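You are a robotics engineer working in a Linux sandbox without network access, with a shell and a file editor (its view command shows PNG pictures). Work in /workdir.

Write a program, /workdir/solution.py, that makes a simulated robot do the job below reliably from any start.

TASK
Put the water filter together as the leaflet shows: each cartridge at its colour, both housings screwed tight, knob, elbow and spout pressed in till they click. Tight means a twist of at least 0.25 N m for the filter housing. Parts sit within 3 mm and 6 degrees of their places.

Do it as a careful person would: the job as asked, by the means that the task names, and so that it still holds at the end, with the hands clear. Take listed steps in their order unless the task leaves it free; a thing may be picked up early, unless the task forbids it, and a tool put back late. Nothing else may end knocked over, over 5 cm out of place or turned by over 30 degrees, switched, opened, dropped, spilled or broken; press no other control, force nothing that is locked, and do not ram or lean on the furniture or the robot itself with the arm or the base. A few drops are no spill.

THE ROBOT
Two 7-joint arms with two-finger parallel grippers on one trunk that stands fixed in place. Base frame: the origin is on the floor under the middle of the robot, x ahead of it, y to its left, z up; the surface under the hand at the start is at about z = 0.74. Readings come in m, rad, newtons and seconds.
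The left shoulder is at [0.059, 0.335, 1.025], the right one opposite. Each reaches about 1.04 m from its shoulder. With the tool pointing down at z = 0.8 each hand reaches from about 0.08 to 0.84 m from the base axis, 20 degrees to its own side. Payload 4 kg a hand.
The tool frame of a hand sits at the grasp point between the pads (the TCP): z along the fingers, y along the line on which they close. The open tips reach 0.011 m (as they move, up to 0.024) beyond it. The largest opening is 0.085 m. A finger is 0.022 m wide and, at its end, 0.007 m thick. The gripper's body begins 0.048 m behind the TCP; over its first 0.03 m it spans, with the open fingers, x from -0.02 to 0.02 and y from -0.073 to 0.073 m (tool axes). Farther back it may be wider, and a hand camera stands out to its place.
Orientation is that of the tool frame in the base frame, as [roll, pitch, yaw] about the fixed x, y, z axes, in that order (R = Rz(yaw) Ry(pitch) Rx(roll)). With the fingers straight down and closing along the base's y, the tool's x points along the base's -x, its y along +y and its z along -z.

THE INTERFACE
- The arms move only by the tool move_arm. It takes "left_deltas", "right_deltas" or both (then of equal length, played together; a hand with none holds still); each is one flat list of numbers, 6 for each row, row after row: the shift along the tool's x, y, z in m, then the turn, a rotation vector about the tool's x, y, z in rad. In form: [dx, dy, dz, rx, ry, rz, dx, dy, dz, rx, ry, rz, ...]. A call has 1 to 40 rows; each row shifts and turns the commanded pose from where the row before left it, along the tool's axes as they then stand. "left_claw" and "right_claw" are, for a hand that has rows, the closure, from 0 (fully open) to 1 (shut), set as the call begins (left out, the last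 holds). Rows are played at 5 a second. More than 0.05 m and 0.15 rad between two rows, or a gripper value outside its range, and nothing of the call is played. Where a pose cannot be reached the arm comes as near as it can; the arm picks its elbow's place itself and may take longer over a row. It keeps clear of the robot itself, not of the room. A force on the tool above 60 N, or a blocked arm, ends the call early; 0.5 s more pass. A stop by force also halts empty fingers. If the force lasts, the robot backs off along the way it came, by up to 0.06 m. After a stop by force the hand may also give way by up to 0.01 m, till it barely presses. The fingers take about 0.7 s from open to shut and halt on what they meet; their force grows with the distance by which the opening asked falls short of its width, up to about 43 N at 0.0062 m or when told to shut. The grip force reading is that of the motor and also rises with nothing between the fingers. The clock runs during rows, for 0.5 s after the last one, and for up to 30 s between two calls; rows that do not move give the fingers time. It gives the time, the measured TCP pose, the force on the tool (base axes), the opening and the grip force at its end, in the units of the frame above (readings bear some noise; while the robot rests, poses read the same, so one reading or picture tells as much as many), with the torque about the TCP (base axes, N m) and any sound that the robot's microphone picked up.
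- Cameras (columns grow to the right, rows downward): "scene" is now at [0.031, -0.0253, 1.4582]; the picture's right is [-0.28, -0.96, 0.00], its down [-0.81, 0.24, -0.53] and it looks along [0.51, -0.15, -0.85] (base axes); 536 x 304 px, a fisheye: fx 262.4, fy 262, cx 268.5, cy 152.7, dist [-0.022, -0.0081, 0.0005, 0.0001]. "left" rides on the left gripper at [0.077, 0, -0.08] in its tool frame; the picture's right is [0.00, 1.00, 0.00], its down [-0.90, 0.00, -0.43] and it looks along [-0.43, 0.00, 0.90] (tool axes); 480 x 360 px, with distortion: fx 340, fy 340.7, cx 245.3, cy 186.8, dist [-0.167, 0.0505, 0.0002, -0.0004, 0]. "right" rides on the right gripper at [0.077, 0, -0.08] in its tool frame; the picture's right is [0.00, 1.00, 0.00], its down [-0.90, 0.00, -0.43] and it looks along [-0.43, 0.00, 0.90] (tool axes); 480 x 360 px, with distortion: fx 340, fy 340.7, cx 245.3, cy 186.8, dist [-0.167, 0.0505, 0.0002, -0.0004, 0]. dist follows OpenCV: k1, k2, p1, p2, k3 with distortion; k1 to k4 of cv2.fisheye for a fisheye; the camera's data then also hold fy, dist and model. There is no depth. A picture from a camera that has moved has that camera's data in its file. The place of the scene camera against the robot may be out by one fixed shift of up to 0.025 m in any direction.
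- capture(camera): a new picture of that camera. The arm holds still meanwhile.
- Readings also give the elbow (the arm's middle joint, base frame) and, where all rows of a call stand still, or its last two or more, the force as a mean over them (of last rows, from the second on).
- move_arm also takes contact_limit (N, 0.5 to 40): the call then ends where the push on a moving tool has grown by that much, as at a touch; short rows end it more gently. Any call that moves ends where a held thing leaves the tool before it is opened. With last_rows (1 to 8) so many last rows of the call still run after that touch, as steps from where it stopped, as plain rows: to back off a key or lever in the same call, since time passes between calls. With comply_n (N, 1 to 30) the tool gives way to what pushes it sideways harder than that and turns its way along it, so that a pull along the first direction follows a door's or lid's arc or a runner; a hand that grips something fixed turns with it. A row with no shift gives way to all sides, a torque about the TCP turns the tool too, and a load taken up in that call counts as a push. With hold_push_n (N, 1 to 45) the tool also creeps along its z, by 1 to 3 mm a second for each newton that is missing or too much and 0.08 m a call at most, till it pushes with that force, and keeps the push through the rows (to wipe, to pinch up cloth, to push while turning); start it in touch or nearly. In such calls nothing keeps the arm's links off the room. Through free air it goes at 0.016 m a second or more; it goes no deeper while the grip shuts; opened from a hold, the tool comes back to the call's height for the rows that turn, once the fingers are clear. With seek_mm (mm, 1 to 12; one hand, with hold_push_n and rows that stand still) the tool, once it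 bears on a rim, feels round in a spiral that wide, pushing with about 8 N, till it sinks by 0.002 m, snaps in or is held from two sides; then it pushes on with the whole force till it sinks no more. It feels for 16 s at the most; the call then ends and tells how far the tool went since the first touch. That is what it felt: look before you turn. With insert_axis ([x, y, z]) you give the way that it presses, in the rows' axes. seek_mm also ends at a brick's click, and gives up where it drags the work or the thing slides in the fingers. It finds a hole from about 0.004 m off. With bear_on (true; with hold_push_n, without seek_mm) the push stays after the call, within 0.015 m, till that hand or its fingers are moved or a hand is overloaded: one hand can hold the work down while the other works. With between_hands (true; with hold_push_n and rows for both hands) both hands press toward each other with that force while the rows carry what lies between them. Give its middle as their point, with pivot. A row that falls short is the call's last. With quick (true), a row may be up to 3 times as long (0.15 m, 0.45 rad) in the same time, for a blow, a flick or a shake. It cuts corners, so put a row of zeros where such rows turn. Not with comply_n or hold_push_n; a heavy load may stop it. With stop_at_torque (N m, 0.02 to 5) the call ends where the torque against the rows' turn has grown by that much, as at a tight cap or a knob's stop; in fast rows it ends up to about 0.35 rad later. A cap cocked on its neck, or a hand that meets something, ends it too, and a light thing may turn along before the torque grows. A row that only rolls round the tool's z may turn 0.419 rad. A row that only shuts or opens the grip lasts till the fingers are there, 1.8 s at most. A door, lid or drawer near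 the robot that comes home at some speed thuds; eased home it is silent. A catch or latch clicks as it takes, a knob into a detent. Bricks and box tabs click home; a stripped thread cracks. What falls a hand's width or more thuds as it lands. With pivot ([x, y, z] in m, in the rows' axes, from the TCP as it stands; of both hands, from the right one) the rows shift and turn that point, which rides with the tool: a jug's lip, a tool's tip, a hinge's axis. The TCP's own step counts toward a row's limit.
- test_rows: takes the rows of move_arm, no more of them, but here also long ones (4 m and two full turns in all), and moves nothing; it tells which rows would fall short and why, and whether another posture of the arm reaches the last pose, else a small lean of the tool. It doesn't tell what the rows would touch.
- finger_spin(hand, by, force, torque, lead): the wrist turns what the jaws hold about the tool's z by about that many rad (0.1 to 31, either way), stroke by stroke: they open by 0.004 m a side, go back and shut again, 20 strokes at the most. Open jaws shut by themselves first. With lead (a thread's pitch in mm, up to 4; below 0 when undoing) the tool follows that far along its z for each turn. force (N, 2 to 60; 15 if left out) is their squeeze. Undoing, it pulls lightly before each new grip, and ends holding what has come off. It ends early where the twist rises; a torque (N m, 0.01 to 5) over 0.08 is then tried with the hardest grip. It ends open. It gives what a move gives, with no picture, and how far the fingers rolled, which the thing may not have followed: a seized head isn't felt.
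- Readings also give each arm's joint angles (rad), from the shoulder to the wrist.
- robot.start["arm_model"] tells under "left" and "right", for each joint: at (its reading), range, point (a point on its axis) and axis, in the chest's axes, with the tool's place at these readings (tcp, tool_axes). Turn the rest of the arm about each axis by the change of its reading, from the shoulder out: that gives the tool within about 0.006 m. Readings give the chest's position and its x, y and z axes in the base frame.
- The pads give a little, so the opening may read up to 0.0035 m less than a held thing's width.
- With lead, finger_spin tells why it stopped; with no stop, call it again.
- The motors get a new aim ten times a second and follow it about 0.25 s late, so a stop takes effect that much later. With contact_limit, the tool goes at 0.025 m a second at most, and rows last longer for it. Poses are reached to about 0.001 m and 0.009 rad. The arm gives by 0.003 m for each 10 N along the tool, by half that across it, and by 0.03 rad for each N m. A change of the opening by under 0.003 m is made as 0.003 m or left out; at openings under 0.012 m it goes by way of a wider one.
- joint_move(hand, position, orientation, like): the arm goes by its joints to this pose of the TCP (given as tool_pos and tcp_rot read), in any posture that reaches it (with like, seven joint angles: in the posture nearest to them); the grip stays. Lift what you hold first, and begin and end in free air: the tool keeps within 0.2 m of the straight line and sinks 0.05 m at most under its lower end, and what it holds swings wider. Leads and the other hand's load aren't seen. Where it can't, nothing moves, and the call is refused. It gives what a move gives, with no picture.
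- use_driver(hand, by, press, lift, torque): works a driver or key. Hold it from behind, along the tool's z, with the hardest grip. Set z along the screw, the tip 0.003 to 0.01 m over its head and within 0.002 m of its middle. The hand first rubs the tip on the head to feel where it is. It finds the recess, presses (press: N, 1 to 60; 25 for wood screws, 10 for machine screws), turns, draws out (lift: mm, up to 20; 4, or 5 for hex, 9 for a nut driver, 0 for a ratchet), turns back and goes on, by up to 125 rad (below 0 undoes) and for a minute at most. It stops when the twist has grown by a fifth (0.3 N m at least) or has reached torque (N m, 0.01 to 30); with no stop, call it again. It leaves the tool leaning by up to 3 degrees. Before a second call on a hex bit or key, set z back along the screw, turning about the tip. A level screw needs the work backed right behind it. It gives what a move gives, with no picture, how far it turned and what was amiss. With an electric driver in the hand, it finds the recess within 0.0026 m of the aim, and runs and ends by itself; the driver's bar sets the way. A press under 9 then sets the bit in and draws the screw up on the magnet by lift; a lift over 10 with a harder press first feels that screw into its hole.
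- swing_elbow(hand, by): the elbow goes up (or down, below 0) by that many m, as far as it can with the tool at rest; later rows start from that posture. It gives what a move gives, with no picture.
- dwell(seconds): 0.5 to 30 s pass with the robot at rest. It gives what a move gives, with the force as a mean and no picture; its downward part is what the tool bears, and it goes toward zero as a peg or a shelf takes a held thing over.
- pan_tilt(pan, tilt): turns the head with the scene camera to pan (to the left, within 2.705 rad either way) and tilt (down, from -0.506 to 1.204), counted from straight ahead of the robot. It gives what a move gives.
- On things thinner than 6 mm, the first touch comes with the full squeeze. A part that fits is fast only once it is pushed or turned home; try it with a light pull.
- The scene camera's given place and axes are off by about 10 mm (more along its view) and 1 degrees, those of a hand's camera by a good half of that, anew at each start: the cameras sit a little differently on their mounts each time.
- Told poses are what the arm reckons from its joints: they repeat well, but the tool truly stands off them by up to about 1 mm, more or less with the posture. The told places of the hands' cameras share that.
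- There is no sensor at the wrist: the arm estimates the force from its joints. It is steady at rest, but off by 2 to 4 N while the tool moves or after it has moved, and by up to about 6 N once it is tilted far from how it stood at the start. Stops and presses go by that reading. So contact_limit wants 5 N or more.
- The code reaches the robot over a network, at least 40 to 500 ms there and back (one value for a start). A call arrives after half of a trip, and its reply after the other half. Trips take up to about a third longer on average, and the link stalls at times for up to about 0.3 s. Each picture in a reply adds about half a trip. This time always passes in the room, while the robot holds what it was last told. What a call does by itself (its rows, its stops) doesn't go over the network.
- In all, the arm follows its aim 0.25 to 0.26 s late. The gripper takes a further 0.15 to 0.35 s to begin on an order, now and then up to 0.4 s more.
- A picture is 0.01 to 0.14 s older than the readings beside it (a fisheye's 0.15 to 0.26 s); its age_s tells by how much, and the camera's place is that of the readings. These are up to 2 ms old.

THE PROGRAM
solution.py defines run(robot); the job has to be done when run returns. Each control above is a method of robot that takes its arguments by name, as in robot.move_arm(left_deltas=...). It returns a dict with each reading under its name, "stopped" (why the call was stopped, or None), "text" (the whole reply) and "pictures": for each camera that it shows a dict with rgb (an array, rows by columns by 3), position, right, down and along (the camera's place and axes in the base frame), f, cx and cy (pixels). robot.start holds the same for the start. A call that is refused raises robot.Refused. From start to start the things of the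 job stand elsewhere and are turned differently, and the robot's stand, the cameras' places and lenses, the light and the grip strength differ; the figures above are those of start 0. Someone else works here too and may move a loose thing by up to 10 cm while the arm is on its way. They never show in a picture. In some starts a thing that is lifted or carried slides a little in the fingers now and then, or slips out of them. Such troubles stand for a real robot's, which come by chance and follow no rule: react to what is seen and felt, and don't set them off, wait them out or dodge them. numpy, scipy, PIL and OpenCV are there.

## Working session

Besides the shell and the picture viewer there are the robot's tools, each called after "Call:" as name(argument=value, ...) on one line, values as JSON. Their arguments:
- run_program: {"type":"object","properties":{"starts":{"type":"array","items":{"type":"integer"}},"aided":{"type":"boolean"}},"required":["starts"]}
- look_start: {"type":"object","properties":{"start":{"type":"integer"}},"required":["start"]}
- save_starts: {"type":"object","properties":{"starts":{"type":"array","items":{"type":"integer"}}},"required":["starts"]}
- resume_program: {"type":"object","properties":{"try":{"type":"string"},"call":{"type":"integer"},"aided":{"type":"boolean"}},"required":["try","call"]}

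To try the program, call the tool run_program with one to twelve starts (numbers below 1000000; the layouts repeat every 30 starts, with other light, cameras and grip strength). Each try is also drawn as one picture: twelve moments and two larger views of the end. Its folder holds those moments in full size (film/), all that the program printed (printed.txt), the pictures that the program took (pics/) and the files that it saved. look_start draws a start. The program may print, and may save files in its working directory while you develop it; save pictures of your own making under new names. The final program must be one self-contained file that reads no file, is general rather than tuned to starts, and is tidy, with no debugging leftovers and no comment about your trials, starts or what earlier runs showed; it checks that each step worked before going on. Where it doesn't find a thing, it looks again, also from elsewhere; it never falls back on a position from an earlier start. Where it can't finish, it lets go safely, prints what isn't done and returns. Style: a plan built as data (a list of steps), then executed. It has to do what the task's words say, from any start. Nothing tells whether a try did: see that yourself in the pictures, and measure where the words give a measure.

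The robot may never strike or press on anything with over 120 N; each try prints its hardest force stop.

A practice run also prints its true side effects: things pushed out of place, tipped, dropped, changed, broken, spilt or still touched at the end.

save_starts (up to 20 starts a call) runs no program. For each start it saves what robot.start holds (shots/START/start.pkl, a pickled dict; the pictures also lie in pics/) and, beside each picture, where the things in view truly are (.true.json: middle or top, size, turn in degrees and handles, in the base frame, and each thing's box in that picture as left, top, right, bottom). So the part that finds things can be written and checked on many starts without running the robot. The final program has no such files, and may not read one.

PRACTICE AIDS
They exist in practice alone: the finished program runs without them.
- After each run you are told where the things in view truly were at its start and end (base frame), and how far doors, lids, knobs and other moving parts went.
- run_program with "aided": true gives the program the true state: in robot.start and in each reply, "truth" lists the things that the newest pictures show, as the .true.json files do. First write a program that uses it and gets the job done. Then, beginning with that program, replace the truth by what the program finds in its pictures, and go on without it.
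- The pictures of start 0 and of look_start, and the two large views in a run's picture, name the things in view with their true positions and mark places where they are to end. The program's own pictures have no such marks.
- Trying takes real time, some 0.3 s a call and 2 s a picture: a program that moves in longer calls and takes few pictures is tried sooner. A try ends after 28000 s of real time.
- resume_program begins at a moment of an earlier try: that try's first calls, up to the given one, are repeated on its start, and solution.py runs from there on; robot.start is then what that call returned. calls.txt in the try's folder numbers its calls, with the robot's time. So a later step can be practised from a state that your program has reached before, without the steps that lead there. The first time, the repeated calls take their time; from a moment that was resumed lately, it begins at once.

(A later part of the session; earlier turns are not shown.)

```bash
cd /workdir; cat src/60_motion* src/80_plan*
```

```text
# ---------------------------------------------------------------- motion

SWIVELS = (0.0, 0.45, 0.9)
TRUNK = post(0, 0, 0, 1200, 200, BLACK) + post(0, 0, 1200, 1580, 130, BLACK)


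class Mishap(Exception):
    """Something did not go as planned; the step has to be taken up anew."""


class NoWay(Mishap):
    """A hand finds no way to where it should go, and has not moved."""


class Moved(Mishap):
    """A part has been seen clearly, but in another place than the plan was made for."""


def tool_pose(reading, side):
    return pose(Rotation.from_euler("xyz", reading[side + "_tcp_rot"]).as_matrix(), reading[side + "_tool_pos"])


class Hand:
    """One arm with its gripper and camera.

    While it holds a part, grip is the tool's pose in that part's frame with the jaws' widths.
    Its refuge is a free pose that it can return to along a straight line, and idle the force that it read there.
    It shuns the poses in which it has failed to pick something up.
    """

    def __init__(self, robot, side, readings):
        start = robot.start
        self.robot, self.side, self.readings = robot, side, readings
        self.arm = Arm(start["arm_model"][side], pose(np.transpose(start["chest axes"]), start["chest position"]))
        self.outward = np.sign(self.arm.shoulder[1])
        self.camera = Camera(start["pictures"][side])
        self.mount = inverse(self.T) @ View(self.camera, start["pictures"][side]).told
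        self.part = self.grip = self.refuge = None
        self.opening, self.clicks, self.idle, self.shunned = FULL_OPENING, 0, self.force, []

    @property
    def T(self):
        return tool_pose(self.readings, self.side)

    @property
    def q(self):
        return np.array(self.readings[self.side + "_joint angles"])

    @property
    def width(self):
        return float(np.clip(self.readings[self.side + "_gripper_width"], 0.0, FULL_OPENING))

    @property
    def force(self):
        return np.array(self.readings[self.side + "_wrist_force"])

    @property
    def torque(self):
        return np.array(self.readings[self.side + "_ft_torque"])

    def solids(self):
        """The hand and its arm, as something that hides things and stands in the other arm's way."""
        _, elbow, wrist = self.arm.forward(self.q)
        links = rod(1000 * self.arm.shoulder, 1000 * elbow, 55, BLACK) + rod(1000 * elbow, 1000 * wrist, 50, BLACK)
        return hand_solids(self.T, self.width) + links

    def balls(self):
        """Balls, in the tool's frame, that fill the hand and what it holds."""
        own = hand_balls(self.width)
        return own if self.part is None else np.r_[own, carried(inverse(self.grip.T), self.part.kind.balls)]

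    def faces(self, point):
        """Whether a point lies near enough before the camera to be measured."""
        p = place(inverse(self.T @ self.mount), point)
        return p[2] < 0.35 and self.camera.inside(self.camera.project(p), -60)

    # Planning.

    def gaps(self, T, elbow, wrist, balls, obstacles):
        """The room round each of the hand's balls and along the arm, for a stack of postures."""
        along = np.array([0.0, 0.2, 0.4, 0.6, 0.8, 1.0])[:, None]
        links = elbow[..., None, :] + along * (wrist - elbow)[..., None, :]
        small = balls[:, 3] < 0.015
        return np.concatenate([obstacles.distance(apply(T, balls[small, :3]), 0.05) - balls[small, 3],
                               obstacles.distance(apply(T, balls[~small, :3])) - balls[~small, 3] - 0.003,
                               obstacles.distance(links) - 0.06], axis=-1)

    def postures(self, paths):
        """For straight paths of tool poses (n, k, 4, 4): the cost of the best posture, its joints, elbow and wrist."""
        q, elbow, wrist, spare = (np.array(a) for a in zip(*(self.arm.sketch(paths, self.outward * swivel)
                                                             for swivel in SWIVELS)))
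        margin = np.minimum(self.arm.margin(q), np.abs(q[..., 5]) - 0.1).min(axis=-1)
        spare, jump = spare.min(axis=-1), np.abs(np.diff(q, axis=-2, prepend=q[..., :1, :])).max(axis=(-1, -2))
        cost = (np.maximum(0.6 - margin, 0) + 15 * np.maximum(0.04 - spare, 0) + 2 * np.maximum(1 - spare / 0.025, 0) ** 2
                + 0.1 * jump + 0.04 * np.abs(q[..., 0, :] - self.q).max(axis=-1) + 0.1 * np.abs(np.array(SWIVELS) - 0.4)[:, None])
        cost[(margin < 0.15) | (spare < 0.008) | (jump > 1.2)] = np.inf
        pick = cost.argmin(axis=0), np.arange(len(paths))
        return cost[pick], q[pick], elbow[pick], wrist[pick]

    def rate(self, path, balls, obstacles, room=0.0007):
        """A cost for each of n paths, given as a list of stacks (n, 4, 4); endless where one cannot be followed."""
        paths, balls = np.stack(path, axis=1), balls[np.argsort(balls[:, 3])]
        cost, _, elbow, wrist = self.postures(paths)
        usable, fine = np.flatnonzero(np.isfinite(cost)), np.sum(balls[:, 3] < 0.004)
        for chunk in np.array_split(usable, len(usable) // 150 + 1):
            gaps = self.gaps(paths[chunk], elbow[chunk], wrist[chunk], balls, obstacles).min(axis=1)
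            crowding = np.sum(np.maximum(1 - (gaps - room) / (0.007 + max(room, 0)), 0) ** 2, axis=1)
            cost[chunk] += np.where(gaps.min(axis=1, initial=1.0) > room, 0.25 * np.sqrt(crowding), np.inf)
            cost[chunk] += 3 * np.maximum(1 - gaps[:, fine:].min(axis=1) / 0.01, 0) ** 2
            cost[chunk] += 25 * (0.04 - gaps[:, -6:].min(axis=1))
        return cost

    def route(self, goal, obstacles, chance):
        """Joint angles to pass on a way to the goal, found by growing a tree from either end.

        The way keeps clear of each group of obstacles, and comes close to one only where an end is close to it.
        """
        balls = self.balls()

        def room(q):
            return np.transpose([self.gaps(*self.arm.forward(q), balls, group).min(axis=-1) for group in obstacles])

        def free(a, b):
            q = np.linspace(a, b, int(np.linalg.norm((b - a) * [6, 6, 5, 5, 3, 3, 1]) / 0.1) + 3)
            from_ends = np.linalg.norm(q[:, None] - ends, axis=2, keepdims=True)
            needed = np.minimum(0.022, (end_room - 0.003 + 0.04 * from_ends).min(axis=1))
            return all(np.all(room(q[k::6]) > needed[k::6]) for k in (2, 5, 0, 3, 1, 4) if k < len(q))

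        def sprout(q, towards):
            """A posture near q: with the tool higher up, or on the way to another one."""
            if chance.random() < 0.6:
                T = self.arm.forward(q)[0]
                step = chance.normal(size=3) * 0.025 + chance.uniform(0, 0.15) * UP
                return self.arm.solve(backed(shifted(T, step), chance.uniform(-0.03, 0.06)), q)
            q = q + chance.random(7) * chance.random() * (towards - q)
            return q + chance.normal(size=7) * chance.uniform(0.03, 0.3) * [0.5, 0.5, 0.5, 0.7, 1, 1, 1]

        ends = np.array([self.q, goal])
        end_room = room(ends)
        trees = [[[q]] for q in ends]
        way = list(ends) if free(*ends) else None
        for turn in range(600):
            if way:
                break
            own, other = trees[turn % 2], trees[1 - turn % 2]
            stem = own[chance.integers(len(own))]
            aim = sprout(stem[-1], ends[1 - turn % 2])
            if aim is None or self.arm.margin(aim) < 0.1 or self.arm.sketch(self.arm.forward(aim)[0])[3] < 0.01:
                continue
            if free(stem[-1], aim):
                own.append(stem + [aim])
                nearest = sorted(other, key=lambda branch: np.linalg.norm(branch[-1] - aim))[:2]
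                way = next(((own[-1] + branch[::-1])[::1 if turn % 2 == 0 else -1]
                            for branch in (other[0], *nearest) if free(aim, branch[-1])), None)
        if not way:
            raise NoWay(f"no free way for the {self.side} hand")
        legs = []
        while len(way) > 1:
            way = way[next(k for k in range(len(way) - 1, 0, -1) if k == 1 or free(way[0], way[k])):]
            legs.append(way[0])
        return legs

    # Moving.

    def call(self, control, **arguments):
        reply = getattr(self.robot, control)(**arguments)
        self.readings.update(reply)
        part, click = self.part, "snap" in str(reply.get("heard"))
        self.clicks += click
        if part:
            part.T, part.fast = self.T @ inverse(self.grip.T), part.fast or click
            if self.width < self.grip.width - 0.0045:
                self.part = None
                part.lose()
                raise Mishap(f"the {part.kind.name} slipped out of the fingers")
        return reply

    def rows(self, rows, **options):
        return self.call("move_arm", **{self.side + "_deltas": np.ravel(rows).tolist()}, **options)

    def swing(self, q, splits=4):
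        """Goes straight through the joints' space, in legs that keep the tool near a straight line."""
        tools = self.arm.forward(np.linspace(self.q, q, 11))[0]
        track, T = tools[:, :3, 3], tools[-1]
        bow = np.linalg.norm(track - np.linspace(track[0], track[-1], 11), axis=1).max()
        if bow < 0.12 and track[:, 2].min() > min(track[0, 2], track[-1, 2]) - 0.03 or not splits:
            try:
                reply = self.call("joint_move", hand=self.side, position=T[:3, 3].tolist(), like=list(map(float, q)),
                                  orientation=Rotation.from_matrix(T[:3, :3]).as_euler("xyz").tolist())
            except self.robot.Refused:
                reply = None if splits else self.play(tools[1:], 0.03)
            if reply and reply["stopped"]:
                raise Mishap(f"the {self.side} arm was stopped: {reply['stopped']}")
            if reply:
                return
        self.swing((self.q + q) / 2, splits - 1)
        self.swing(q, splits - 1)

    def play(self, poses, step, turn=0.14, **options):
        """Moves the tool through these poses along straight lines, in rows no longer than step and turn."""
        rows, A = [], self.T
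        for B in poses:
            shift, spin = np.split(difference(A, B), 2)
            n = int(max(np.linalg.norm(shift) / step, np.linalg.norm(spin) / turn)) + 1
            rows += [np.r_[shift @ rotation(spin * k / n) / n, spin / n] for k in range(n)]
            A = B
        for first in range(0, len(rows), 40):
            reply = self.rows(rows[first:first + 40], **options)
            if reply["stopped"]:
                break
        return reply

    def slide(self, T, within=0.002, step=0.03):
        """Moves straight to a pose through free air, and makes up for what is missing."""
        for _ in range(3):
            reply = self.play([T], step)
            if reply["stopped"] and (self.part or "left the tool" not in reply["stopped"]):
                raise Mishap(f"the {self.side} arm was stopped: {reply['stopped']}")
            error = np.linalg.norm(difference(self.T, T) * [1, 1, 1, 0.05, 0.05, 0.05])
            if error < within:
                return
        if error > 0.005:
            raise Mishap(f"the {self.side} hand fell short of its aim")

    def retreat(self):
        self.slide(self.refuge, within=0.012)

    def feel(self, *poses, step=0.005, force=8.0):
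        """Moves through poses till something is touched; returns how far short of the last one that was."""
        self.play(poses, step, contact_limit=force)
        return np.linalg.norm(self.T[:3, 3] - poses[-1][:3, 3])

    def seek(self):
        """Feels round in a small spiral for the way down."""
        self.rows(np.zeros((6, 6)), hold_push_n=9.0, seek_mm=3.5, insert_axis=(-self.T[2, :3]).tolist())

    def push(self, most):
        """Presses straight down, ever harder, till something clicks or the force is that great, and eases off."""
        aim, clicks, width = self.T, self.clicks, self.width
        for _ in range(40):
            load = self.force - self.idle
            if self.clicks > clicks or load[2] > most or self.width < width - 0.002:
                break
            shift = np.r_[0.0001 * load[:2], -0.0015]
            if self.rows(np.r_[shift @ aim[:3, :3], 0, 0, 0])["stopped"]:
                return
            aim = shifted(aim, shift)
        self.rows(np.r_[difference(aim, self.T)[:3], 0, 0, 0])

    def giving_way(self, rest):
        """The row that takes the level load off the tool which has come on since it read this force."""
        return np.r_[0.00013 * ((self.force - rest) * (1, 1, 0)) @ self.T[:3, :3], 0, 0, 0]

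    def shut(self, width):
        """Grips something that should be this wide."""
        self.rows(np.zeros(6), **{self.side + "_claw": 1.0})
        if abs(self.width - width) > 0.004:
            raise Mishap(f"the {self.side} hand closed to {1000 * self.width:.0f} mm, not to {1000 * width:.0f} mm")

    def jaws(self, width):
        self.opening = width
        self.rows(np.zeros(6), **{self.side + "_claw": float(np.clip(1 - width / FULL_OPENING, 0, 1))})
# ---------------------------------------------------------------- the plan

# A seat is given in the base's frame (mm). A fastened part counts as home only after its click, press or twist.
Step = namedtuple("Step", "title kind seat finish fastened", defaults=(None, False))
WHITE_BOSS, ORANGE_BOSS = BOSSES["pleated"], BOSSES["resin"]
PLAN = [
    Step("sealing ring round the white boss", SEAL, (*WHITE_BOSS, DECK), Job.slip_down),
    Step("sealing ring round the orange boss", SEAL, (*ORANGE_BOSS, DECK), Job.slip_down),
    Step("pleated cartridge on the white boss", PLEATED, (*WHITE_BOSS, 58)),
    Step("resin cartridge on the orange boss", RESIN, (*ORANGE_BOSS, 58)),
    Step("centring ring on the pleated cartridge", CENTRER, (*WHITE_BOSS, 140), Job.press_home, True),
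    Step("centring ring on the resin cartridge", CENTRER, (*ORANGE_BOSS, 140), Job.press_home, True),
    Step("housing screwed over the pleated cartridge", HOUSING, (*WHITE_BOSS, 48), Job.screw_tight, True),
    Step("housing screwed over the resin cartridge", HOUSING, (*ORANGE_BOSS, 48), Job.screw_tight, True),
    Step("knob clicked onto the valve", KNOB, (*VALVE, 50), Job.press_home, True),
    Step("spout clicked into the chrome port", SPOUT, (*OUTLET, 46), Job.push_home, True),
    Step("elbow clicked into the blue port", ELBOW, (*INLET, 46), Job.press_home, True),
]
ATTEMPTS = 10


def persist(job, title, action, attempts):
    """Tries an action, which is told the attempt's number, till it passes its own checks."""
    for attempt in range(attempts):
        try:
            job.recover()
            action(attempt)
            return True
        except (Mishap, job.robot.Refused, ValueError, IndexError) as trouble:
            print(f"{title}: {trouble}")
    return False


def run(robot):
    job, to_do = Job(robot), list(PLAN)
    if persist(job, "survey", lambda attempt: job.survey(), 2):
        while to_do and persist(job, to_do[0].title, lambda attempt: job.advance(to_do[0], attempt % 3 == 2), ATTEMPTS):
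            print("done:", to_do.pop(0).title)
    persist(job, "hands clear", lambda attempt: job.withdraw(), 3)
    for step in to_do:
        print("not done:", step.title)
```

```bash
cd /workdir; cat src/62_grips* src/70_lookout*
```

```text
# ---------------------------------------------------------------- ways to hold and to fit the parts

SPINS = pose(about(2, np.arange(24) * np.pi / 12))
Grip = namedtuple("Grip", "T width opening")

# The pads, width apart and this deep from their tips, pinch the part at this height on its z or so far aside (mm).
# The tool leans from that z by each of the tilts (degrees), about the line on which the jaws close.
# Leaning pads that only press are set off by corner, so that their lower corner comes over the part's middle.
Hold = namedtuple("Hold", "width height depth tilts cost aside corner axes", defaults=(0.0, 0.0, 0.0, np.eye(4)))


def room_in(solids, poses, balls):
    """The least room between some solids and a set of balls, for each pose of these."""
    return (solids.distance(apply(poses, balls[:, :3]), 0.06) - balls[:, 3]).min(axis=-1)


def can_grip(kind, T, width, opening):
    """For tool poses in a part's frame: whether the open hand gets there, and then only the pads touch the part."""
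    pads_shut = pad_balls(width)
    fits = room_in(kind.shape, T, hand_balls(width)[len(pads_shut):]) > 0.002
    if opening > width:
        for pad in np.split(pads_shut, 2):
            fits &= np.abs(room_in(kind.shape, T, pad) - 0.0007) < 0.0018
        for back in (0.0, 0.012, 0.03):
            fits[fits] = room_in(kind.shape, backed(T[fits], back), hand_balls(opening)) > 0.003
    return fits


def foot_hidden(T):
    """A cost for a tool pose, in a part's frame, whose camera looks down along the part and misses its foot."""
    return 3 * max(0.5 - angle_between(place(T, mm(*HAND_CAMERA)), UP), 0)


class Grips:
    """Tool poses in a part's frame: a row for each way to hold it and, if it is round, a column for each turn."""

    def __init__(self, kind, holds, gaps=(12, 5)):
        self.kind, rows = kind, []
        for hold, gap in product(holds, gaps):
            width, opening = mm(hold.width, hold.width + 2 * gap)
            tilts = np.radians(sorted({side * tilt for tilt in hold.tilts for side in (-1, 1)} - {-180}))
            R = about(1, tilts) @ about(0, np.pi)
            pinch = mm(*((-hold.corner * np.sign(t), hold.aside, hold.height + 5.3 * abs(np.sin(t))) for t in tilts))
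            turns = SPINS @ hold.axes if kind.round else hold.axes @ SPINS
            T = turns @ pose(R, pinch - (fingertip(width) - hold.depth / 1000) * R[:, :, 2])[:, None]
            T = T if kind.round else T.reshape(-1, 1, 4, 4)
            rows += [(t, (width, opening), hold.cost + 0.3 * (gap < gaps[0]) + foot_hidden(t[0]))
                     for t in T[can_grip(kind, T[:, 0], width, opening)]]
        self.T, self.jaws, self.cost = map(np.array, zip(*rows))

    def one(self, row, column):
        return Grip(self.T[row, column], *self.jaws[row])

    def levelled(self, T):
        """The same grips, turned a little so that some close level on a part that lies at this pose."""
        x, y, z = T[2, :3]
        out = copy(self)
        out.T = pose(about(2, wrapped(len(SPINS) * np.arctan2(y, x)) / len(SPINS) * (abs(z) < 0.9))) @ self.T
        return out

    def varied(self, T, chance, count=9000):
        """Less neat grips for a part that lies awkwardly: slid along the pads and turned about the pinch."""
        tools = T @ self.T
        rows, columns = chance.choice(np.argwhere((tools[..., 2, 2] < -0.3) & (np.abs(tools[..., 2, 1]) < 0.4)), count).T
        step = chance.uniform(-1, 1, (count, 6)) * (0.006, 0, 0.0025, 0.13, 0.5, 0.13)
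        out = copy(self)
        out.T, out.jaws = nudged(self.T[rows, columns], step, 0.018 * UP)[:, None], self.jaws[rows]
        out.cost = self.cost[rows] + np.linalg.norm(step * (60, 0, 100, 3, 0.5, 3), axis=1)
        keep = np.zeros(count, bool)
        for jaws in np.unique(out.jaws, axis=0):
            same = np.all(out.jaws == jaws, axis=1)
            keep[same] = can_grip(self.kind, out.T[same, 0], *jaws)
        out.T, out.jaws, out.cost = out.T[keep], out.jaws[keep], out.cost[keep]
        return out


class Fitting:
    """How a kind of part goes to its seat; heights in mm above the seat.

    It meets a guide at each of its entries, counts as in once it has sunk so far, and is let go at rest by opening
    the jaws by release. If it is a push fit, the grip may push it with that force, and the fingertips press it so.
    """

    def __init__(self, kind, holds, entries, sunk, rest=0, release=10, push=0, presses=None, gaps=(12, 5), room=0.7):
        self.kind, self.holds, self.gaps, self.push, self.presses = kind, holds, gaps, push, presses
        self.entries, (self.sunk, self.rest, self.release, self.room) = mm(*entries), mm(sunk, rest, release, room)

    @cached_property
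    def grips(self):
        return Grips(self.kind, self.holds, self.gaps)

    def way_in(self, tool):
        """The way of a tool that has this pose when its part is seated: down from above, and back."""
        resting = shifted(tool, self.rest * UP)
        return [shifted(tool, (self.entries[0] + 0.04) * UP), shifted(tool, self.entries[-1] * UP), resting,
                backed(resting, 0.03), backed(resting, 0.075)]

    def way_out(self, tool):
        """The way of a tool that grips a part at this pose: in along the fingers, and up."""
        return [backed(tool, 0.1), backed(tool, 0.035), tool, shifted(tool, max(self.entries[0] + 0.03, 0.09) * UP)]


def from_above(width, height, depth=5.7, steepest=40, corner=0.0):
    return [Hold(width, height, depth, (tilt,), 0.012 * tilt, corner=corner) for tilt in range(0, steepest + 1, 10)]


def pressing(top, width=0):
    return from_above(width, top + 5.7, corner=6.5)


SIDEWAYS = 45, 60, 75, 90
CARTRIDGE_HOLDS = from_above(33.6, 66, 14) + [Hold(33.6, height, 13, SIDEWAYS) for height in (22, 42, 60)]
FITTINGS = {fitting.kind: fitting for fitting in (
    Fitting(SEAL, [Hold(6.5, 6.7, 5.7, (tilt,), 0.2 * tilt, side * 22.3) for tilt, side in product((0, 4, 8, 15), (-1, 1))],
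            (17,), 25, rest=23.5, release=6.3, gaps=(7.5,), room=-3),
    Fitting(PLEATED, CARTRIDGE_HOLDS, (18,), 6),
    Fitting(RESIN, CARTRIDGE_HOLDS, (18,), 6),
    Fitting(CENTRER, from_above(41.8, 7, steepest=60), (10,), 8.5, push=28, presses=pressing(8, 15)),
    Fitting(HOUSING, from_above(48.5, 90, 14) + [Hold(48.5, height, 16, SIDEWAYS) for height in (42, 62, 82)],
            (102, 10), 8.2, rest=6),
    Fitting(KNOB, from_above(24.8, 10) + [Hold(24.8, 5, 10, (45, 60, 90, 120, 150, 180), 0.3),
                                          Hold(18, 4, 8, (0,), 1.5, axes=pose(about(0, np.pi / 2), mm(0, 0, 9)))], (13,), 6,
            push=30, presses=pressing(18)),
    Fitting(ELBOW, from_above(17.2, 23) + from_above(14.6, 36.5)
            + [Hold(17.2, 21.5, 5.5, (50, 60), 0.4), Hold(17.2, 11, 5.5, (80, 90, 100, 110, 120)),
               Hold(17.2, 10, 3.5, (80, 90, 100, 110, 120), 0.3), Hold(9.2, 1, 5.7, (135, 160, 180), 0.5),
               Hold(42.5, -4, 6, range(15, 180, 15), 0.3, axes=pose(about(1, -np.pi / 2), mm(0, 0, 21.25)))], (14,), 9,
            presses=pressing(42.5)),
    Fitting(SPOUT, [Hold(7.8, 40, 7, (20, 30, 40, 50, 60, 75)), Hold(7.8, 65, 3.5, (60, 90, 120), 0.8),
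                    Hold(7.8, 85, 8, (0, 15), 1.2)], (14,), 9, rest=6))}


def rated(hand, tools, jaws, way, obstacles, steepest, room=0.0007):
    """Costs of tool poses (n, m, 4, 4) with the way that each stands for; jaws are each row's shut and open width."""
    tilt = angle_between(tools[..., :3, 2], -UP)
    cost, jaws = np.full(tilt.shape, np.inf), np.asarray(jaws)
    for shut, opened in np.unique(jaws, axis=0):
        chosen = np.all(jaws == (shut, opened), axis=1)[:, None] & (tilt < steepest)
        if chosen.any():
            cost[chosen] = hand.rate(way(tools[chosen]), np.r_[pad_balls(shut), hand_balls(opened)], obstacles, room)
    return cost + 0.35 * tilt ** 2


def cheapest(cost):
    return np.unravel_index(cost.argmin(), cost.shape)


class Planner:
    """Chooses hands and grips that bring a part of some kind to its seat, at once or from hand to hand."""

    def __init__(self, hands, fitting, seat):
        self.hands, self.fitting, self.seat, self.grips = hands, fitting, seat, fitting.grips
        self.seat_costs = {}

    def seating(self, hand, tools, widths, obstacles):
        jaws = np.c_[widths, widths + self.fitting.release]
        return rated(hand, self.seat @ tools, jaws, self.fitting.way_in, obstacles, 1.65, self.fitting.room)

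    def best_seating(self, hand, grip, obstacles):
        """The cost and the tool's pose for seating a part that is held with this grip."""
        tools = (SPINS if self.fitting.kind.round else SPINS[:1]) @ grip.T
        cost = self.seating(hand, tools[None], np.array([grip.width]), obstacles)[0]
        return cost.min(), self.seat @ tools[cost.argmin()]

    def row_costs(self, hand, obstacles):
        """What it costs this hand to seat the part with each row of the grips."""
        if hand not in self.seat_costs:
            self.seat_costs[hand] = self.seating(hand, self.grips.T, self.grips.jaws[:, 0], obstacles).min(axis=1)
        return self.seat_costs[hand]

    def best_taking(self, taker, held, obstacles):
        """The cost and the grip with which a hand takes over a part that is held like this, and seats it."""
        loose = held.width + self.fitting.release
        giver = Solids(hand_solids(held.T, held.width) + hand_solids(backed(held.T, 0.003), loose))
        costs = self.row_costs(taker, obstacles) + self.grips.cost + 1.5
        best = np.inf, None
        for row in np.argsort(costs):
            if costs[row] >= best[0]:
                break
            tools, balls = self.grips.T[row], np.r_[tuple(map(hand_balls, self.grips.jaws[row]))]
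            room = room_in(giver, np.array([backed(tools, back) for back in (0.0, 0.015, 0.04)]), balls).min(axis=0)
            cost = costs[row] + np.where(room > 0.0025, 100 * np.maximum(0.01 - room, 0), np.inf)
            if cost.min() < best[0]:
                best = cost.min(), self.grips.one(row, cost.argmin())
        return best

    def picking(self, hand, T, grips, obstacles, patience=np.inf):
        """What it costs this hand to pick a part up from this pose with each grip that has not failed more often than so."""
        tools = T @ grips.T
        cost = rated(hand, tools, grips.jaws, self.fitting.way_out, obstacles, 1.1, 0.0)
        failures = sum(np.exp(-2 * np.sum(((tools - tool) * (1, 1, 1, 40)) ** 2, axis=(-1, -2))) for tool in hand.shunned)
        return np.where(failures > patience, np.inf, cost + 3 * failures + grips.cost[:, None] + 2 * tools[..., 2, 1] ** 2)

    def best_pick(self, T, obstacles):
        """The cost, the hand and the grip of the best pick from this pose that leads to the seat."""
        grips = self.grips.levelled(T)
        picks = {hand: self.picking(hand, T, grips, obstacles, 1.5) for hand in self.hands}
        best = np.inf, None, None
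        for hand, cost in picks.items():
            total = cost + self.row_costs(hand, obstacles)[:, None]
            if total.min() < best[0]:
                best = total.min(), hand, grips.one(*cheapest(total))
        for (hand, cost), taker in zip(picks.items(), self.hands[::-1]):
            for row in np.argsort(cost.min(axis=1))[:8]:
                if cost[row].min() + self.row_costs(taker, obstacles).min() + 1.5 >= best[0]:
                    break
                grip = grips.one(row, cost[row].argmin())
                total = cost[row].min() + self.best_taking(taker, grip, obstacles)[0]
                if total < best[0]:
                    best = total, hand, grip
        return best

    def any_pick(self, T, obstacles, chance):
        """The cost, the hand and the grip of a pick that at least gets the part out of where it lies."""
        best = np.inf, None, None
        for grips, hand in product((self.grips.levelled(T), self.grips.varied(T, chance)), self.hands):
            cost = self.picking(hand, T, grips, obstacles)
            if cost.min(initial=np.inf) < best[0]:
                best = cost.min(), hand, grips.one(*cheapest(cost))
        return best


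# ---------------------------------------------------------------- going places and looking

LEEWAY = mm((0, 0, 0), (-50, 0, 0), (-100, 0, 0), (0, 50, 0), (0, -50, 0), (0, 0, 40), (-60, 0, 40), (50, 0, 0),
            (-150, 0, 40))
DOME = np.array([distance * np.array([np.cos(up) * np.cos(around), np.cos(up) * np.sin(around), np.sin(up)])
                 for distance, up, around in product((0.21, 0.28), np.radians([25, 40, 55, 72]), np.arange(16) * np.pi / 8)])

# Pairs of a target and an eye for the left hand's camera; the right one's are their mirror images.
OVERVIEW = mm(((680, 50, 750), (480, 180, 1170)), ((740, 280, 750), (600, 180, 1150)), ((520, 300, 750), (520, 440, 1170)))
OUTSKIRTS = mm(((480, 620, 750), (460, 540, 1150)), ((720, 620, 750), (560, 420, 1130)), ((880, 500, 750), (620, 480, 1130)),
               ((940, 180, 750), (660, 220, 1130)))


class Lookout:
    """The two hands, as they move about over the scene and take pictures of it."""

    def __init__(self, robot):
        readings = dict(robot.start)
        self.robot, self.chance = robot, np.random.default_rng(0)
        self.hands = [Hand(robot, side, readings) for side in ("left", "right")]
        self.scene = Scene(self.chance)
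        self.unseen, self.base_lost = [], False

    def other(self, hand):
        return self.hands[1 - self.hands.index(hand)]

    def fixtures(self, *without):
        return Solids(TRUNK + self.unseen + self.scene.solids(*without))

    def obstacles(self, hand, more=()):
        return Solids(self.fixtures(hand.part).items + self.other(hand).solids() + list(more))

    def keep_above(self, height):
        """Sets the height under which things may stand that have not been found."""
        self.unseen = block((200, -900, 0), (1300, 900, 1000 * height), TABLE, 0) if height else []

    def travel(self, hand, way):
        """Takes a hand to the first of some poses, in a posture from which it can go on through the rest."""
        cost, q, _, _ = hand.postures(np.array([way]))
        q = hand.arm.solve(way[0], q[0, 0]) if np.isfinite(cost[0]) else None
        if q is None:
            raise NoWay(f"the {hand.side} hand does not reach that far")
        known = TRUNK + self.scene.solids(hand.part) + self.other(hand).solids()
        route, hand.refuge = hand.route(q, [Solids(group) for group in (known, self.unseen) if group], self.chance), None
        for q in route:
            hand.swing(q)
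        hand.refuge, hand.idle = hand.T, hand.force

    def park(self, hand, first=True):
        """Takes a hand out of the way, after the other one if that hems it in."""
        spot = mm(400, 480 * hand.outward, 1130)
        if np.linalg.norm(hand.T[:3, 3] - spot) > 0.02:
            T = pose(frame(-UP, (1, 0, 0)), spot) @ SPINS
            try:
                self.travel(hand, [T[hand.postures(T[:, None])[0].argmin()]])
            except NoWay:
                if not first:
                    raise
                self.park(self.other(hand), False)
                self.park(hand, False)

    def view(self, hand):
        picture = self.robot.capture(camera=hand.side)["pictures"][hand.side]
        return View(hand.camera, picture, hand.T, hand.solids() + self.other(hand).solids())

    def aim_camera(self, hand, target, eyes, costs, keep_clear=()):
        """Takes a hand's camera to the best of some places, facing the target; tells whether there was one."""
        rolls = SPINS[::2]
        T = (pose(frame(target - eyes), eyes)[:, None] @ rolls @ inverse(hand.mount)).reshape(-1, 4, 4)
        cost = hand.rate([T], hand.balls(), self.obstacles(hand, keep_clear), 0.015) + np.repeat(costs, len(rolls))
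        wrists = backed(T, hand.arm.hand)[:, :3, 3]
        apart = hand.outward * (wrists[:, 1] - backed(self.other(hand).T, hand.arm.hand)[1, 3])
        cost += np.where(apart > 0.08, 10 * np.maximum(0.22 - apart, 0), np.inf)
        for _ in range(3):
            best = cost.argmin()
            if not np.isfinite(cost[best]):
                break
            try:
                self.travel(hand, [T[best]])
                return True
            except NoWay:
                cost[np.linalg.norm(wrists - wrists[best], axis=1) < 0.12] = np.inf
        return False

    def tour(self, hand, stops):
        """The views from about these pairs of a target and an eye."""
        return [self.view(hand) for target, eye in stops
                if self.aim_camera(hand, target, eye + LEEWAY, 5 * np.linalg.norm(LEEWAY, axis=1))]

    def watch(self, hand, points, eyes_so_far, keep_clear=(), scale=1.0):
        """Takes a camera to where it sees some points freely, and from another side than the other eyes did."""
        target = np.mean(points, axis=0)
        spots = (np.array(points)[:, None] + 0.015 * np.r_[np.eye(3), -np.eye(3)[:2]]).reshape(-1, 3)
        eyes, things = target + scale * DOME, Solids(self.scene.solids())
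        hands = Solids(self.other(hand).solids() + list(keep_clear))
        costs = 3 * np.linalg.norm(DOME, axis=1) + 0.5 * unit(DOME)[:, 2]
        for k, eye in enumerate(eyes):
            rays, reach = unit(spots - eye), np.linalg.norm(spots - eye, axis=1)
            costs[k] += 3 * np.mean((things.cast(eye, rays)[0] < reach - 0.04) | (hands.cast(eye, rays)[0] < reach))
        for eye in eyes_so_far:
            costs += 1.5 * (unit(DOME) @ unit(eye - target)) ** 2
        return self.aim_camera(hand, target, eyes, costs, keep_clear)

    def wide_views(self, aside, stops=OVERVIEW):
        stops = stops + aside * self.chance.normal(size=stops.shape) * (1, 1, 0)
        return [view for hand in self.hands for view in self.tour(hand, stops * (1, hand.outward, 1))]

    def close_views(self):
        """Views of both ends of the board, and of the base."""
        views, board = [], self.scene.board.T
        for hand in self.hands:
            side, middle = np.array([1, hand.outward, 1]), board[:3, 3]
            far, near = apply(board, mm((230, -130, 10), (230, 80, 10)) * (np.sign(board[1, 0]) * hand.outward, 1, 1))
            stops = [(far, far + mm(-100, 80, 320) * side), (near, near + mm(40, -100, 320) * side)]
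            stops += [(middle + mm(0, 30, 50) * side, middle + eye * side)
                      for eye in mm((0, -80, 270), (-80, 80, 270), (30, 150, 260))]
            views += self.tour(hand, stops)
            self.park(hand)
        return views

    def survey(self):
        """Finds the station, what stands round it and the loose parts."""
        scene = self.scene
        for hand in self.hands:
            if hand.T[2, 3] < 1.06:
                hand.slide(shifted(hand.T, (1.07 - hand.T[2, 3]) * UP))
        self.keep_above(1.012)
        for aside in (0.0, 0.04, 0.08):
            views = self.wide_views(aside)
            if scene.find_station(views) and scene.find_leaflet(views):
                break
        else:
            raise Mishap("the filter's base and its leaflet were not found")
        self.keep_above(0.905)
        views += self.close_views()
        scene.base.T, scene.board.T, _ = calibrate(views, scene.base.T, scene.board.T, (4, 3, 2, 2))
        scene.find_tray(views)
        scene.find_all(scene.parts, views)
        self.keep_above(None)

    def views_round(self, point, count):
        """Views of a point from several sides."""
        views = []
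        for hand in sorted(self.hands, key=lambda hand: -hand.outward * point[1]):
            self.park(self.other(hand))
            while len(views) < count and self.watch(hand, [point], [view.eye for view in views], scale=1.35):
                views.append(self.view(hand))
            if views:
                break
        return views

    def find_base(self):
        """Looks for the base again after it has been moved."""
        self.keep_above(0.93)
        for hand in self.hands:
            self.park(hand)
        views = self.wide_views(0.02)
        self.keep_above(None)
        if not self.scene.find_base(views):
            raise Mishap("the base was not found")
        self.base_lost = False

    def find_lost(self, needed):
        """Looks for the parts whose places are not known: round where each was last seen, and then all over.

        Only for a part of the needed kind is a search that failed made again.
        """
        scene = self.scene
        for part in [part for part in scene.parts if part.T is None and (part.kind is needed or not part.hunted)]:
            part.hunted = True
            self.keep_above(0.86)
            views, near = [], part.last_seen
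            if near is not None:
                near, part.last_seen = np.r_[near[:2], TABLE_HEIGHT + 0.03], None
                views = self.views_round(near, 3)
                scene.review(views, near)
            if not (views and scene.find(part, views, 0.3, near + mm((130,) * 3, (-130,) * 3))):
                for hand in self.hands:
                    self.park(hand)
                views += self.wide_views(0.03, np.r_[OVERVIEW, OUTSKIRTS]) + self.close_views()
                scene.find_all([other for other in scene.parts if other.T is None], views)
            self.keep_above(None)
        if all(part.T is None for part in scene.parts if part.kind is needed):
            raise Mishap(f"the {needed.name} was not found")
```

```bash
cd /workdir; cat src/00_head.py src/57_scene*; cat dev/spy.py | head -120
```

```text
"""Assembles the water filter as its leaflet shows."""
from collections import namedtuple
from copy import copy
from functools import cached_property
from itertools import compress, product

import cv2
import numpy as np
from scipy.spatial.transform import Rotation

# ---------------------------------------------------------------- what is known of the scene

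class Body:
    """One thing, with its pose once it has been found."""

    def __init__(self, kind):
        self.kind, self.T, self.fast = kind, None, False
        self.last_seen = self.rest = None
        self.hunted = self.swivelled = False

    @property
    def middle(self):
        return place(self.T, self.kind.middle)

    def lose(self):
        if self.T is not None:
            self.T, self.last_seen, self.hunted = None, self.middle, False

    def turn_over(self):
        self.T = nudged(self.T, (0, 0, 0, np.pi, 0, 0), self.kind.middle)

    def solids(self):
        return [] if self.T is None else self.kind.shape.at(self.T)


def best_views(views, point, most=6):
    return sorted((view for view in views if view.shows(point)), key=lambda view: np.linalg.norm(view.eye - point))[:most]


def socket_on_top(T, views):
    """Whether a knob at this pose shows its dark socket in what is taken for its top, or none in its foot."""
    votes = 0.0
    for view, (height, outward) in product(views, ((0.0, -1), (0.019, 1))):
        centre = place(T, height * UP)
        facing = outward * T[:3, 2] @ unit(view.eye - centre)
        circles = view.project(centre + mm(2.5, 7.5)[:, None, None] * (T @ SPINS)[:, :3, 0])
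        if facing > 0.3 and view.shows(centre) and np.mean(sample(1.0 * (view.maps[BLUE] > 0), circles)[1]) > 0.8:
            inner, outer = sample(view.rgb, circles)[..., 2]
            votes += facing * outward * (1 if inner.min() < 0.55 * np.median(outer) else -1)
    return votes > 0


class Scene:
    """The things on the table, and how they are found in views."""

    def __init__(self, chance):
        self.chance = chance
        self.base, self.board, self.leaflet, self.tray = map(Body, (copy(BASE), BOARD, LEAFLET, TRAY))
        self.parts = [Body(kind) for kind in (RESIN, SPOUT, SEAL, SEAL, PLEATED, HOUSING, HOUSING, KNOB, ELBOW,
                                              CENTRER, CENTRER)]

    def solids(self, *without):
        table = block((250, -1500, -200), (1500, 1500, 0), TABLE, 0, pose(p=TABLE_HEIGHT * UP))
        bodies = [self.base, self.board, self.leaflet, self.tray] + self.parts
        return table + [item for body in bodies if body not in without for item in body.solids()]

    def join(self, part, seat):
        """Makes a part one with the base."""
        self.parts.remove(part)
        self.base.kind.shape = Solids(self.base.kind.shape.items + part.kind.shape.at(seat))

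    def on_base(self, part):
        return np.all(np.abs(place(inverse(self.base.T), part.middle) - mm(0, 0, 140)) < mm(135, 50, 100))

    def move_base(self, T):
        """Puts the base at this pose, with what lies on it."""
        for part in [part for part in self.parts if part.T is not None and self.on_base(part)]:
            part.T = T @ inverse(self.base.T) @ part.T
        self.base.T = T

    def find_base(self, views):
        """Searches the views for the base, round where it was."""
        guess = nudged(self.base.T, self.chance.normal(size=(6000, 6)) * mm(60, 60, 0, 0, 0, 300))
        guess = pose(frame(UP, guess[:, :3, 0]), guess[:, :3, 3])
        fit = max((Fit(self.base.kind, T, views, self.solids(self.base, self.tray), np.multiply(SLIDING, 5), (9, 6, 4, 3, 2))
                   for T in search(BASE, Evidence(views, []), guess, None, self.chance)[0]), key=lambda fit: fit.share)
        if fit.share > 0.45:
            self.move_base(fit.T)
        return fit.share > 0.45

    def track_base(self, views, point):
        """Follows the base, which may slide on its board; a point of it matters most.

        The arms reckon their places a little differently, so the base is put where the first view has it, and the
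        other views are set right by what they show of it. Returns the views that show it.
        """
        base, others, shown = self.base, self.solids(self.base, self.tray), []
        level = pose(frame(UP, base.T[:3, 0]), np.r_[base.T[:2, 3], TABLE_HEIGHT])
        for view in views:
            fit = follow(base.kind, level, [view], others, SLIDING, self.chance)
            if fit.share < 0.6:
                wider = follow(base.kind, level, [view], others, np.multiply(SLIDING, 5), self.chance)
                fit = wider if wider.share > fit.share + 0.1 else fit
            if fit.share > (0.45 if fit.found > 150 else 0.65) and fit.found > 20:
                T = self.anchor(view, fit.T, point)
                if shown:
                    view.told = base.T @ inverse(T) @ view.told
                else:
                    self.move_base(T)
                shown.append(view)
        return shown

    def anchor(self, view, T, point):
        """The base's pose that best fits what a view shows of it round this point."""
        items, piece = self.base.kind.shape.items, copy(self.base.kind)
        gaps = np.array([Solids([item]).distance(point[None], 1.0)[0] for item in items])
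        for radius in gaps.min() + mm(80, 35):
            piece.shape, piece.middle = Solids(compress(items, gaps < radius)), point
            others = self.solids(self.base, self.tray) + list(compress(self.base.kind.shape.at(T), gaps >= radius))
            fit = Fit(piece, T, [view], others, (0.001,) * 3 + (0.002,) * 3, (3, 2, 2))
            T = fit.T if fit.found > 20 else T
        return T

    def track(self, part, views, spread, axes=None, elsewhere=()):
        """Follows a part that is expected within spread of where it was, or elsewhere; tells how well it fits, if at all."""
        others = self.solids(part, self.tray)
        fit = max((follow(part.kind, T, views, others, spread, self.chance, axes) for T in (part.T, *elsewhere)),
                  key=lambda fit: fit.share)
        if fit.share < 0.5:
            wider = follow(part.kind, part.T, views, others, np.multiply(spread, 3), self.chance, axes)
            fit = wider if wider.share > fit.share + 0.1 else fit
        if fit.share < 0.3 or fit.latest < 0.2:
            return 0.0
        part.T = fit.T
        return fit.share

    def fit_in_port(self, part, seat, views, least):
        """Fits a part's turn more closely, taking its stem to stand in the port at this seat, if that fits so well."""
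        fit = max((Fit(part.kind, seat @ pose(about(2, turn), 0.001 * UP), views, self.solids(part, self.tray), IN_PORT)
                   for turn in np.linspace(-0.3, 0.3, 7)), key=lambda fit: fit.share)
        if fit.share > least:
            part.T = fit.T

    def find_station(self, views):
        """Finds the base and the board under it, and with them the errors of the cameras' mounts."""
        evidence = Evidence(views, [])
        guess = guesses(BASE, evidence, mm(300, -550, 780), mm(1000, 550, 800), self.chance)
        for T in search(BASE, evidence, guess, None, self.chance, slack=0.008)[0][:3]:
            for view in views:
                view.camera.correction = np.eye(4)
            base, board, share = calibrate(views, T, T, (16, 14, 12, 10, 8, 6, 4, 3, 2, 2))
            if share > 0.6:
                self.base.T, self.board.T = base, board
                return True
        return False

    def keep_out(self):
        """The space over the board, into which nothing that stands beside it can reach."""
        return Solids(block((-300, -160, -100), (300, 120, 300), WOOD, 0, self.board.T))

    def find_leaflet(self, views):
        """Looks for the leaflet's print behind the board."""
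        guess = nudged(self.board.T @ pose(p=mm(0, 160, 0)), self.chance.normal(size=(5000, 6)) * mm(40, 25, 0, 0, 0, 60))
        T, score = search(LEAFLET, Evidence(views, self.board.solids()), guess, self.keep_out(), self.chance)
        self.leaflet.T, self.leaflet.score = T[0], score[0]
        return score[0] > 0.25

    def find_tray(self, views):
        """Looks for the tray of cloth beside either end of the board."""
        spots = self.chance.uniform(mm(415, -250, 0), mm(600, 250, 0), (6000, 3))
        spots[::2, 0] *= -1
        guess = self.board.T @ pose(about(2, self.chance.normal(size=len(spots)) * 0.1), spots)
        T, score = search(TRAY, Evidence(views, self.board.solids() + self.leaflet.solids()), guess, self.keep_out(), self.chance)
        fits = [Fit(TRAY, t, views, self.solids(self.tray), (0.02, 0.02, 1e-4, 1e-4, 1e-4, 0.1), (14, 10, 7, 5, 3, 2))
                for t in T]
        self.tray.T = max(fits, key=lambda fit: fit.found * (clearance(TRAY, fit.T, self.keep_out()) > 0)).T
        self.tray.score = score[0]

    def resting(self, kind, low, high, ground):
        """Poses of a part that lies or stands anywhere in a region; one with a stem stands only in a stand or a port."""
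        x, y = np.meshgrid(*(np.arange(a, b, 0.006) for a, b in zip(low[:2], high[:2])))
        eye = (low + high) / 2 + 30 * UP
        rays = unit(np.c_[x.ravel(), y.ravel(), np.full(x.size, TABLE_HEIGHT)] - eye)
        spots = eye + rays * ground.cast(eye, rays)[0].clip(0, 31)[:, None]
        R = any_turns(len(spots), self.chance) @ about(0, self.chance.choice([-0.5, 0.5], len(spots)) * np.pi)
        lying = pose(R, spots + kind.shape.size[:, 0].max() * UP - R @ kind.middle)
        if kind.stem:
            spots = np.repeat(np.r_[apply(self.board.T, mm(*((*xy, 14) for xy in STANDS))),
                                    apply(self.base.T, mm((*INLET, 46), (*OUTLET, 46)))], 200, axis=0)
        return np.r_[lying, pose(any_turns(len(spots), self.chance), spots)]

    def fit(self, part, T, views):
        """Fits a part freely and then, if it seems to stand upright or to lie flat, settled on what is under it."""
        kind, others = part.kind, self.solids(part, self.tray)
        free = max((Fit(kind, T, views, others, ADRIFT, reaches) for reaches in (NEAR, FAR)), key=lambda fit: fit.share)
        z = free.T[:3, 2]
        if kind.stem and abs(z[2]) < 0.3:
            R = frame(z * (1, 1, 0), np.cross(UP, z)) @ about(2, [kind.droop, np.pi - kind.droop])
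        elif not kind.stem and (abs(z[2]) > 0.97 or kind is KNOB):
            R = frame(np.sign(z[2]) * UP, free.T[:3, 0])[None]
        else:
            return free
        T, ground = pose(R, place(free.T, kind.middle) - R @ kind.middle + 0.006 * UP), Solids(others)
        for _ in range(3):
            T = shifted(T, -clearance(kind, T, ground)[:, None] * UP)
        settled = max((Fit(kind, t, views, others, RESTING, (3, 2, 2)) for t in T), key=lambda fit: fit.share)
        return settled if settled.share > 0.85 * free.share else free

    def review(self, views, point):
        """Fits the loose parts round a point anew, as they may have been brushed."""
        for part in self.parts:
            if part.T is not None and np.linalg.norm(part.middle - point) < 0.15 and not self.on_base(part):
                showing = best_views(views, part.middle)
                fit = self.fit(part, part.T, showing) if len(showing) > 1 else None
                if fit and fit.share > 0.6:
                    part.T = fit.T

    def find_all(self, parts, views):
        """Searches the views for some parts; those that show most clearly come first, and explain what they hide."""
        board, table = apply(self.board.T, mm(*oblong(450, 330, 0))), mm((280, -800, 0), (1050, 800, 0))
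        for (least, corners), part in product([(0.45, board), (0.3, board), (0.4, table), (0.2, board)], parts):
            if part.T is None:
                self.find(part, views, least, corners)

    def find(self, part, views, least, corners):
        """Searches the views for a part, between the corners of a region; tells whether it rates at least so well."""
        kind = part.kind
        low, high = np.r_[corners.min(axis=0)[:2], TABLE_HEIGHT], np.r_[corners.max(axis=0)[:2], TABLE_HEIGHT + 0.11]
        known = [body for body in self.parts + [self.leaflet] if body is not part]
        evidence = Evidence(views, self.base.solids()[1:] + [item for body in known for item in body.solids()])
        ground = Solids(self.solids(part, self.tray))
        guess = np.r_[guesses(kind, evidence, low, high, self.chance), self.resting(kind, low, high, ground)]
        found, score = search(kind, evidence, guess, ground, self.chance)
        best, rating = None, 0.0
        for T in found[score > score[0] - 0.2]:
            showing = best_views(views, place(T, kind.heart))
            turned = nudged(T, (0, 0, 0, np.pi, 0, 0), kind.middle if kind is not HOUSING else kind.heart)
            for fit in (self.fit(part, t, showing) for t in ([T, turned] if kind.round else [T])):
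                amiss = max(abs(clearance(kind, fit.T, ground)) - 0.003, 0)
                merit = fit.share * evidence.agreement(kind, fit.T[None], 0.002)[0] - 30 * amiss
                if merit > rating:
                    best, rating = fit, merit
        part.rating = rating
        if rating > least:
            part.T = best.T
            if kind in (SEAL, CENTRER, KNOB) and part.T[2, 2] < 0:
                part.turn_over()
            if kind is KNOB and socket_on_top(part.T, views):
                part.turn_over()
        return rating > least




# ---------------------------------------------------------------- development aids
import os, sys, time, pickle, traceback
START = int(os.getcwd().split('start')[-1])
LOG, DUMP = open('log.txt', 'w'), open('dump.pkl', 'wb')
SPY = dict(t=0.0, n=0, pics=0, truth=[], job=None)
MID = {'swan neck spout': mm(21.5, 0, 63), 'valve knob': mm(0, 0, 10), 'inlet elbow': mm(-8, 0, 22), 'filter base': mm(0, 0, 44)}
def log(*a): print(f"{SPY['t']:6.1f}", *a, file=LOG, flush=True)
def dump(**k): pickle.dump(dict(k, t=SPY['t'], n=SPY['n']), DUMP); DUMP.flush()
def r_(v, k=1, d=1): return ' '.join(f'{x:.{d}f}' for x in np.ravel(v) * k)
def where():
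    f, names = sys._getframe(2), []
    while f:
        if f.f_code.co_name not in ('call', 'rows', 'f', 'g', '<lambda>', 'persist', 'run', 'plain_run', '<module>', 'advance', 'bring', '<listcomp>', '<genexpr>') and 'Mishap' in f.f_globals: names.append(f.f_code.co_name)
        f = f.f_back
    return '/'.join(names[::-1][-4:])
def versus(kind, P):
    ts = [t for tr in SPY['truth'][-2:] for t in tr or [] if t['name'] == kind.name]
    if not ts or P is None: return 'no truth'
    c = place(P, MID.get(kind.name, kind.middle)); t = min(ts[::-1], key=lambda t: round(np.linalg.norm(t['centre'] - c), 2))
    yaw = '' if kind.round else f" yaw {np.degrees(wrapped(np.arctan2(P[1, 0], P[0, 0]) - np.radians(t['yaw']))):.1f}"
    return f"ERR {r_(c - t['centre'], 1000)} tilt {np.degrees(angle_between(P[:3, 2], UP)):.1f}/{t['tilt']}{yaw} true {r_(t['centre'], 1000, 0)}"
class Spy:
    def __init__(s, r): s.r = r; s.start = r.start; s.Refused = r.Refused
    def __getattr__(s, n):
        def f(**k):
            SPY['n'] += 1
            try: r = getattr(s.r, n)(**k)
            except s.r.Refused as e: log('#', SPY['n'], where(), n, 'REFUSED', str(e)[:150]); raise
            if n == 'capture':
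                SPY['pics'] += 1; SPY['truth'].append(r.get('truth')); log('#', SPY['n'], where(), 'pic', SPY['pics'], k['camera']); return r
            SPY['t'] = r['t']; h = k.get('hand') or ('left' if 'left_deltas' in k else 'right')
            job = SPY['job']; p = np.array(r[h + '_tool_pos'])
            if job and job.scene.base.T is not None: p = place(inverse(job.scene.base.T), p)
            opts = ' '.join(f'{a}={b:.2f}' for a, b in k.items() if isinstance(b, (int, float)))
            rows = len(k[h + '_deltas']) // 6 if h + '_deltas' in k else ''
            log('#', SPY['n'], where(), h[0].upper(), n[:5], rows, opts, '| p', r_(p, 1000), '| F', r_(r[h + '_wrist_force']), '| M', r_(r[h + '_ft_torque'], 1, 2), '| w', r_(r[h + '_gripper_width'], 1000), f"g{r[h + '_gripper_force']:.0f}",
                f"STOP {r['stopped'][:70]}" if r['stopped'] else '', f"HEARD {r['heard']}" if r.get('heard') else '')
            return r
        return f
def wrap(cls, name, after):
    inner = getattr(cls, name)
    def g(*a, **k):
        out = inner(*a, **k); after(out, *a, **k); return out
    setattr(cls, name, g)
def tag(view, self, hand):
    view.number = SPY['pics']; dump(what='view', number=view.number, side=hand.side, told=view.told, tool=view.tool, hands=view.hands, truth=SPY['truth'][-1])
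wrap(Lookout, 'view', tag)
def seen(views): return [(v.number, v.told, v.camera.correction) for v in views]
plain_follow = follow
def follow(kind, T, views, others, spread, chance, axes=None):
    c = time.process_time(); fit = plain_follow(kind, T, views, others, spread, chance, axes)
    log('  follow', kind.name, where(), [v.number for v in views], f'share {fit.share:.2f} n {fit.found:.0f} moved', r_(place(fit.T, kind.middle) - place(T, kind.middle), 1000), f'{np.degrees(np.linalg.norm(difference(T, fit.T)[3:])):.1f}deg', versus(kind, fit.T), f'cpu {time.process_time() - c:.1f}')
    dump(what='follow', kind=kind.name, shape=kind.shape.items, T=T, views=seen(views), others=others, spread=spread, axes=axes, out=fit.T, share=fit.share, where=where())
    return fit
def found(ok, self, part, views, least, corners):
    SPY['truth'].append([t for v in views for t in SPY['truth'][:] [SPY['index'][v.number]] or []]); SPY['truth'].append(SPY['truth'][-1])
    log('  find', part.kind.name, len(views), f'rating {part.rating:.2f}', versus(part.kind, part.T))
SPY['index'] = {}
wrap(Lookout, 'view', lambda view, *a: SPY['index'].update({view.number: len(SPY['truth']) - 1}))
wrap(Scene, 'find', found)
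wrap(Job, '__init__', lambda out, self, robot: SPY.update(job=self))
wrap(Job, 'survey', lambda out, self: dump(what='scene', B=self.scene.base.T, D=self.scene.board.T, L=self.scene.leaflet.T, Y=self.scene.tray.T, parts=[(p.kind.name, p.T) for p in self.scene.parts], cor={h.side: h.camera.correction for h in self.hands}))
plain_route = Hand.route
def route(hand, goal, obstacles, chance):
    c = time.process_time()
    try: return plain_route(hand, goal, obstacles, chance)
    finally:
        if time.process_time() - c > 2: log('  slow route', where(), f'{time.process_time() - c:.0f} s'); dump(what='route', side=hand.side, q=hand.q, goal=goal, balls=hand.balls(), obstacles=[o.items for o in obstacles], readings={k: v for k, v in hand.readings.items() if k.startswith(('left', 'right'))})
Hand.route = route
plain_print = print
def print(*a, **k):
    plain_print(*a, **k) if k or not str(a[0]).startswith('done:') else None
    if sys.exc_info()[0] in (ValueError, IndexError, np.linalg.LinAlgError): log('CRASH', traceback.format_exc())
    if not k: log('====', *a, f'(cpu {time.process_time():.0f})')
plain_run = run
def run(robot):
    try: plain_run(Spy(robot))
    except Exception: log(traceback.format_exc()); raise
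    plain_print('end', SPY['t'], 'calls', SPY['n'], 'pics', SPY['pics'], 'cpu', round(time.process_time()))
```

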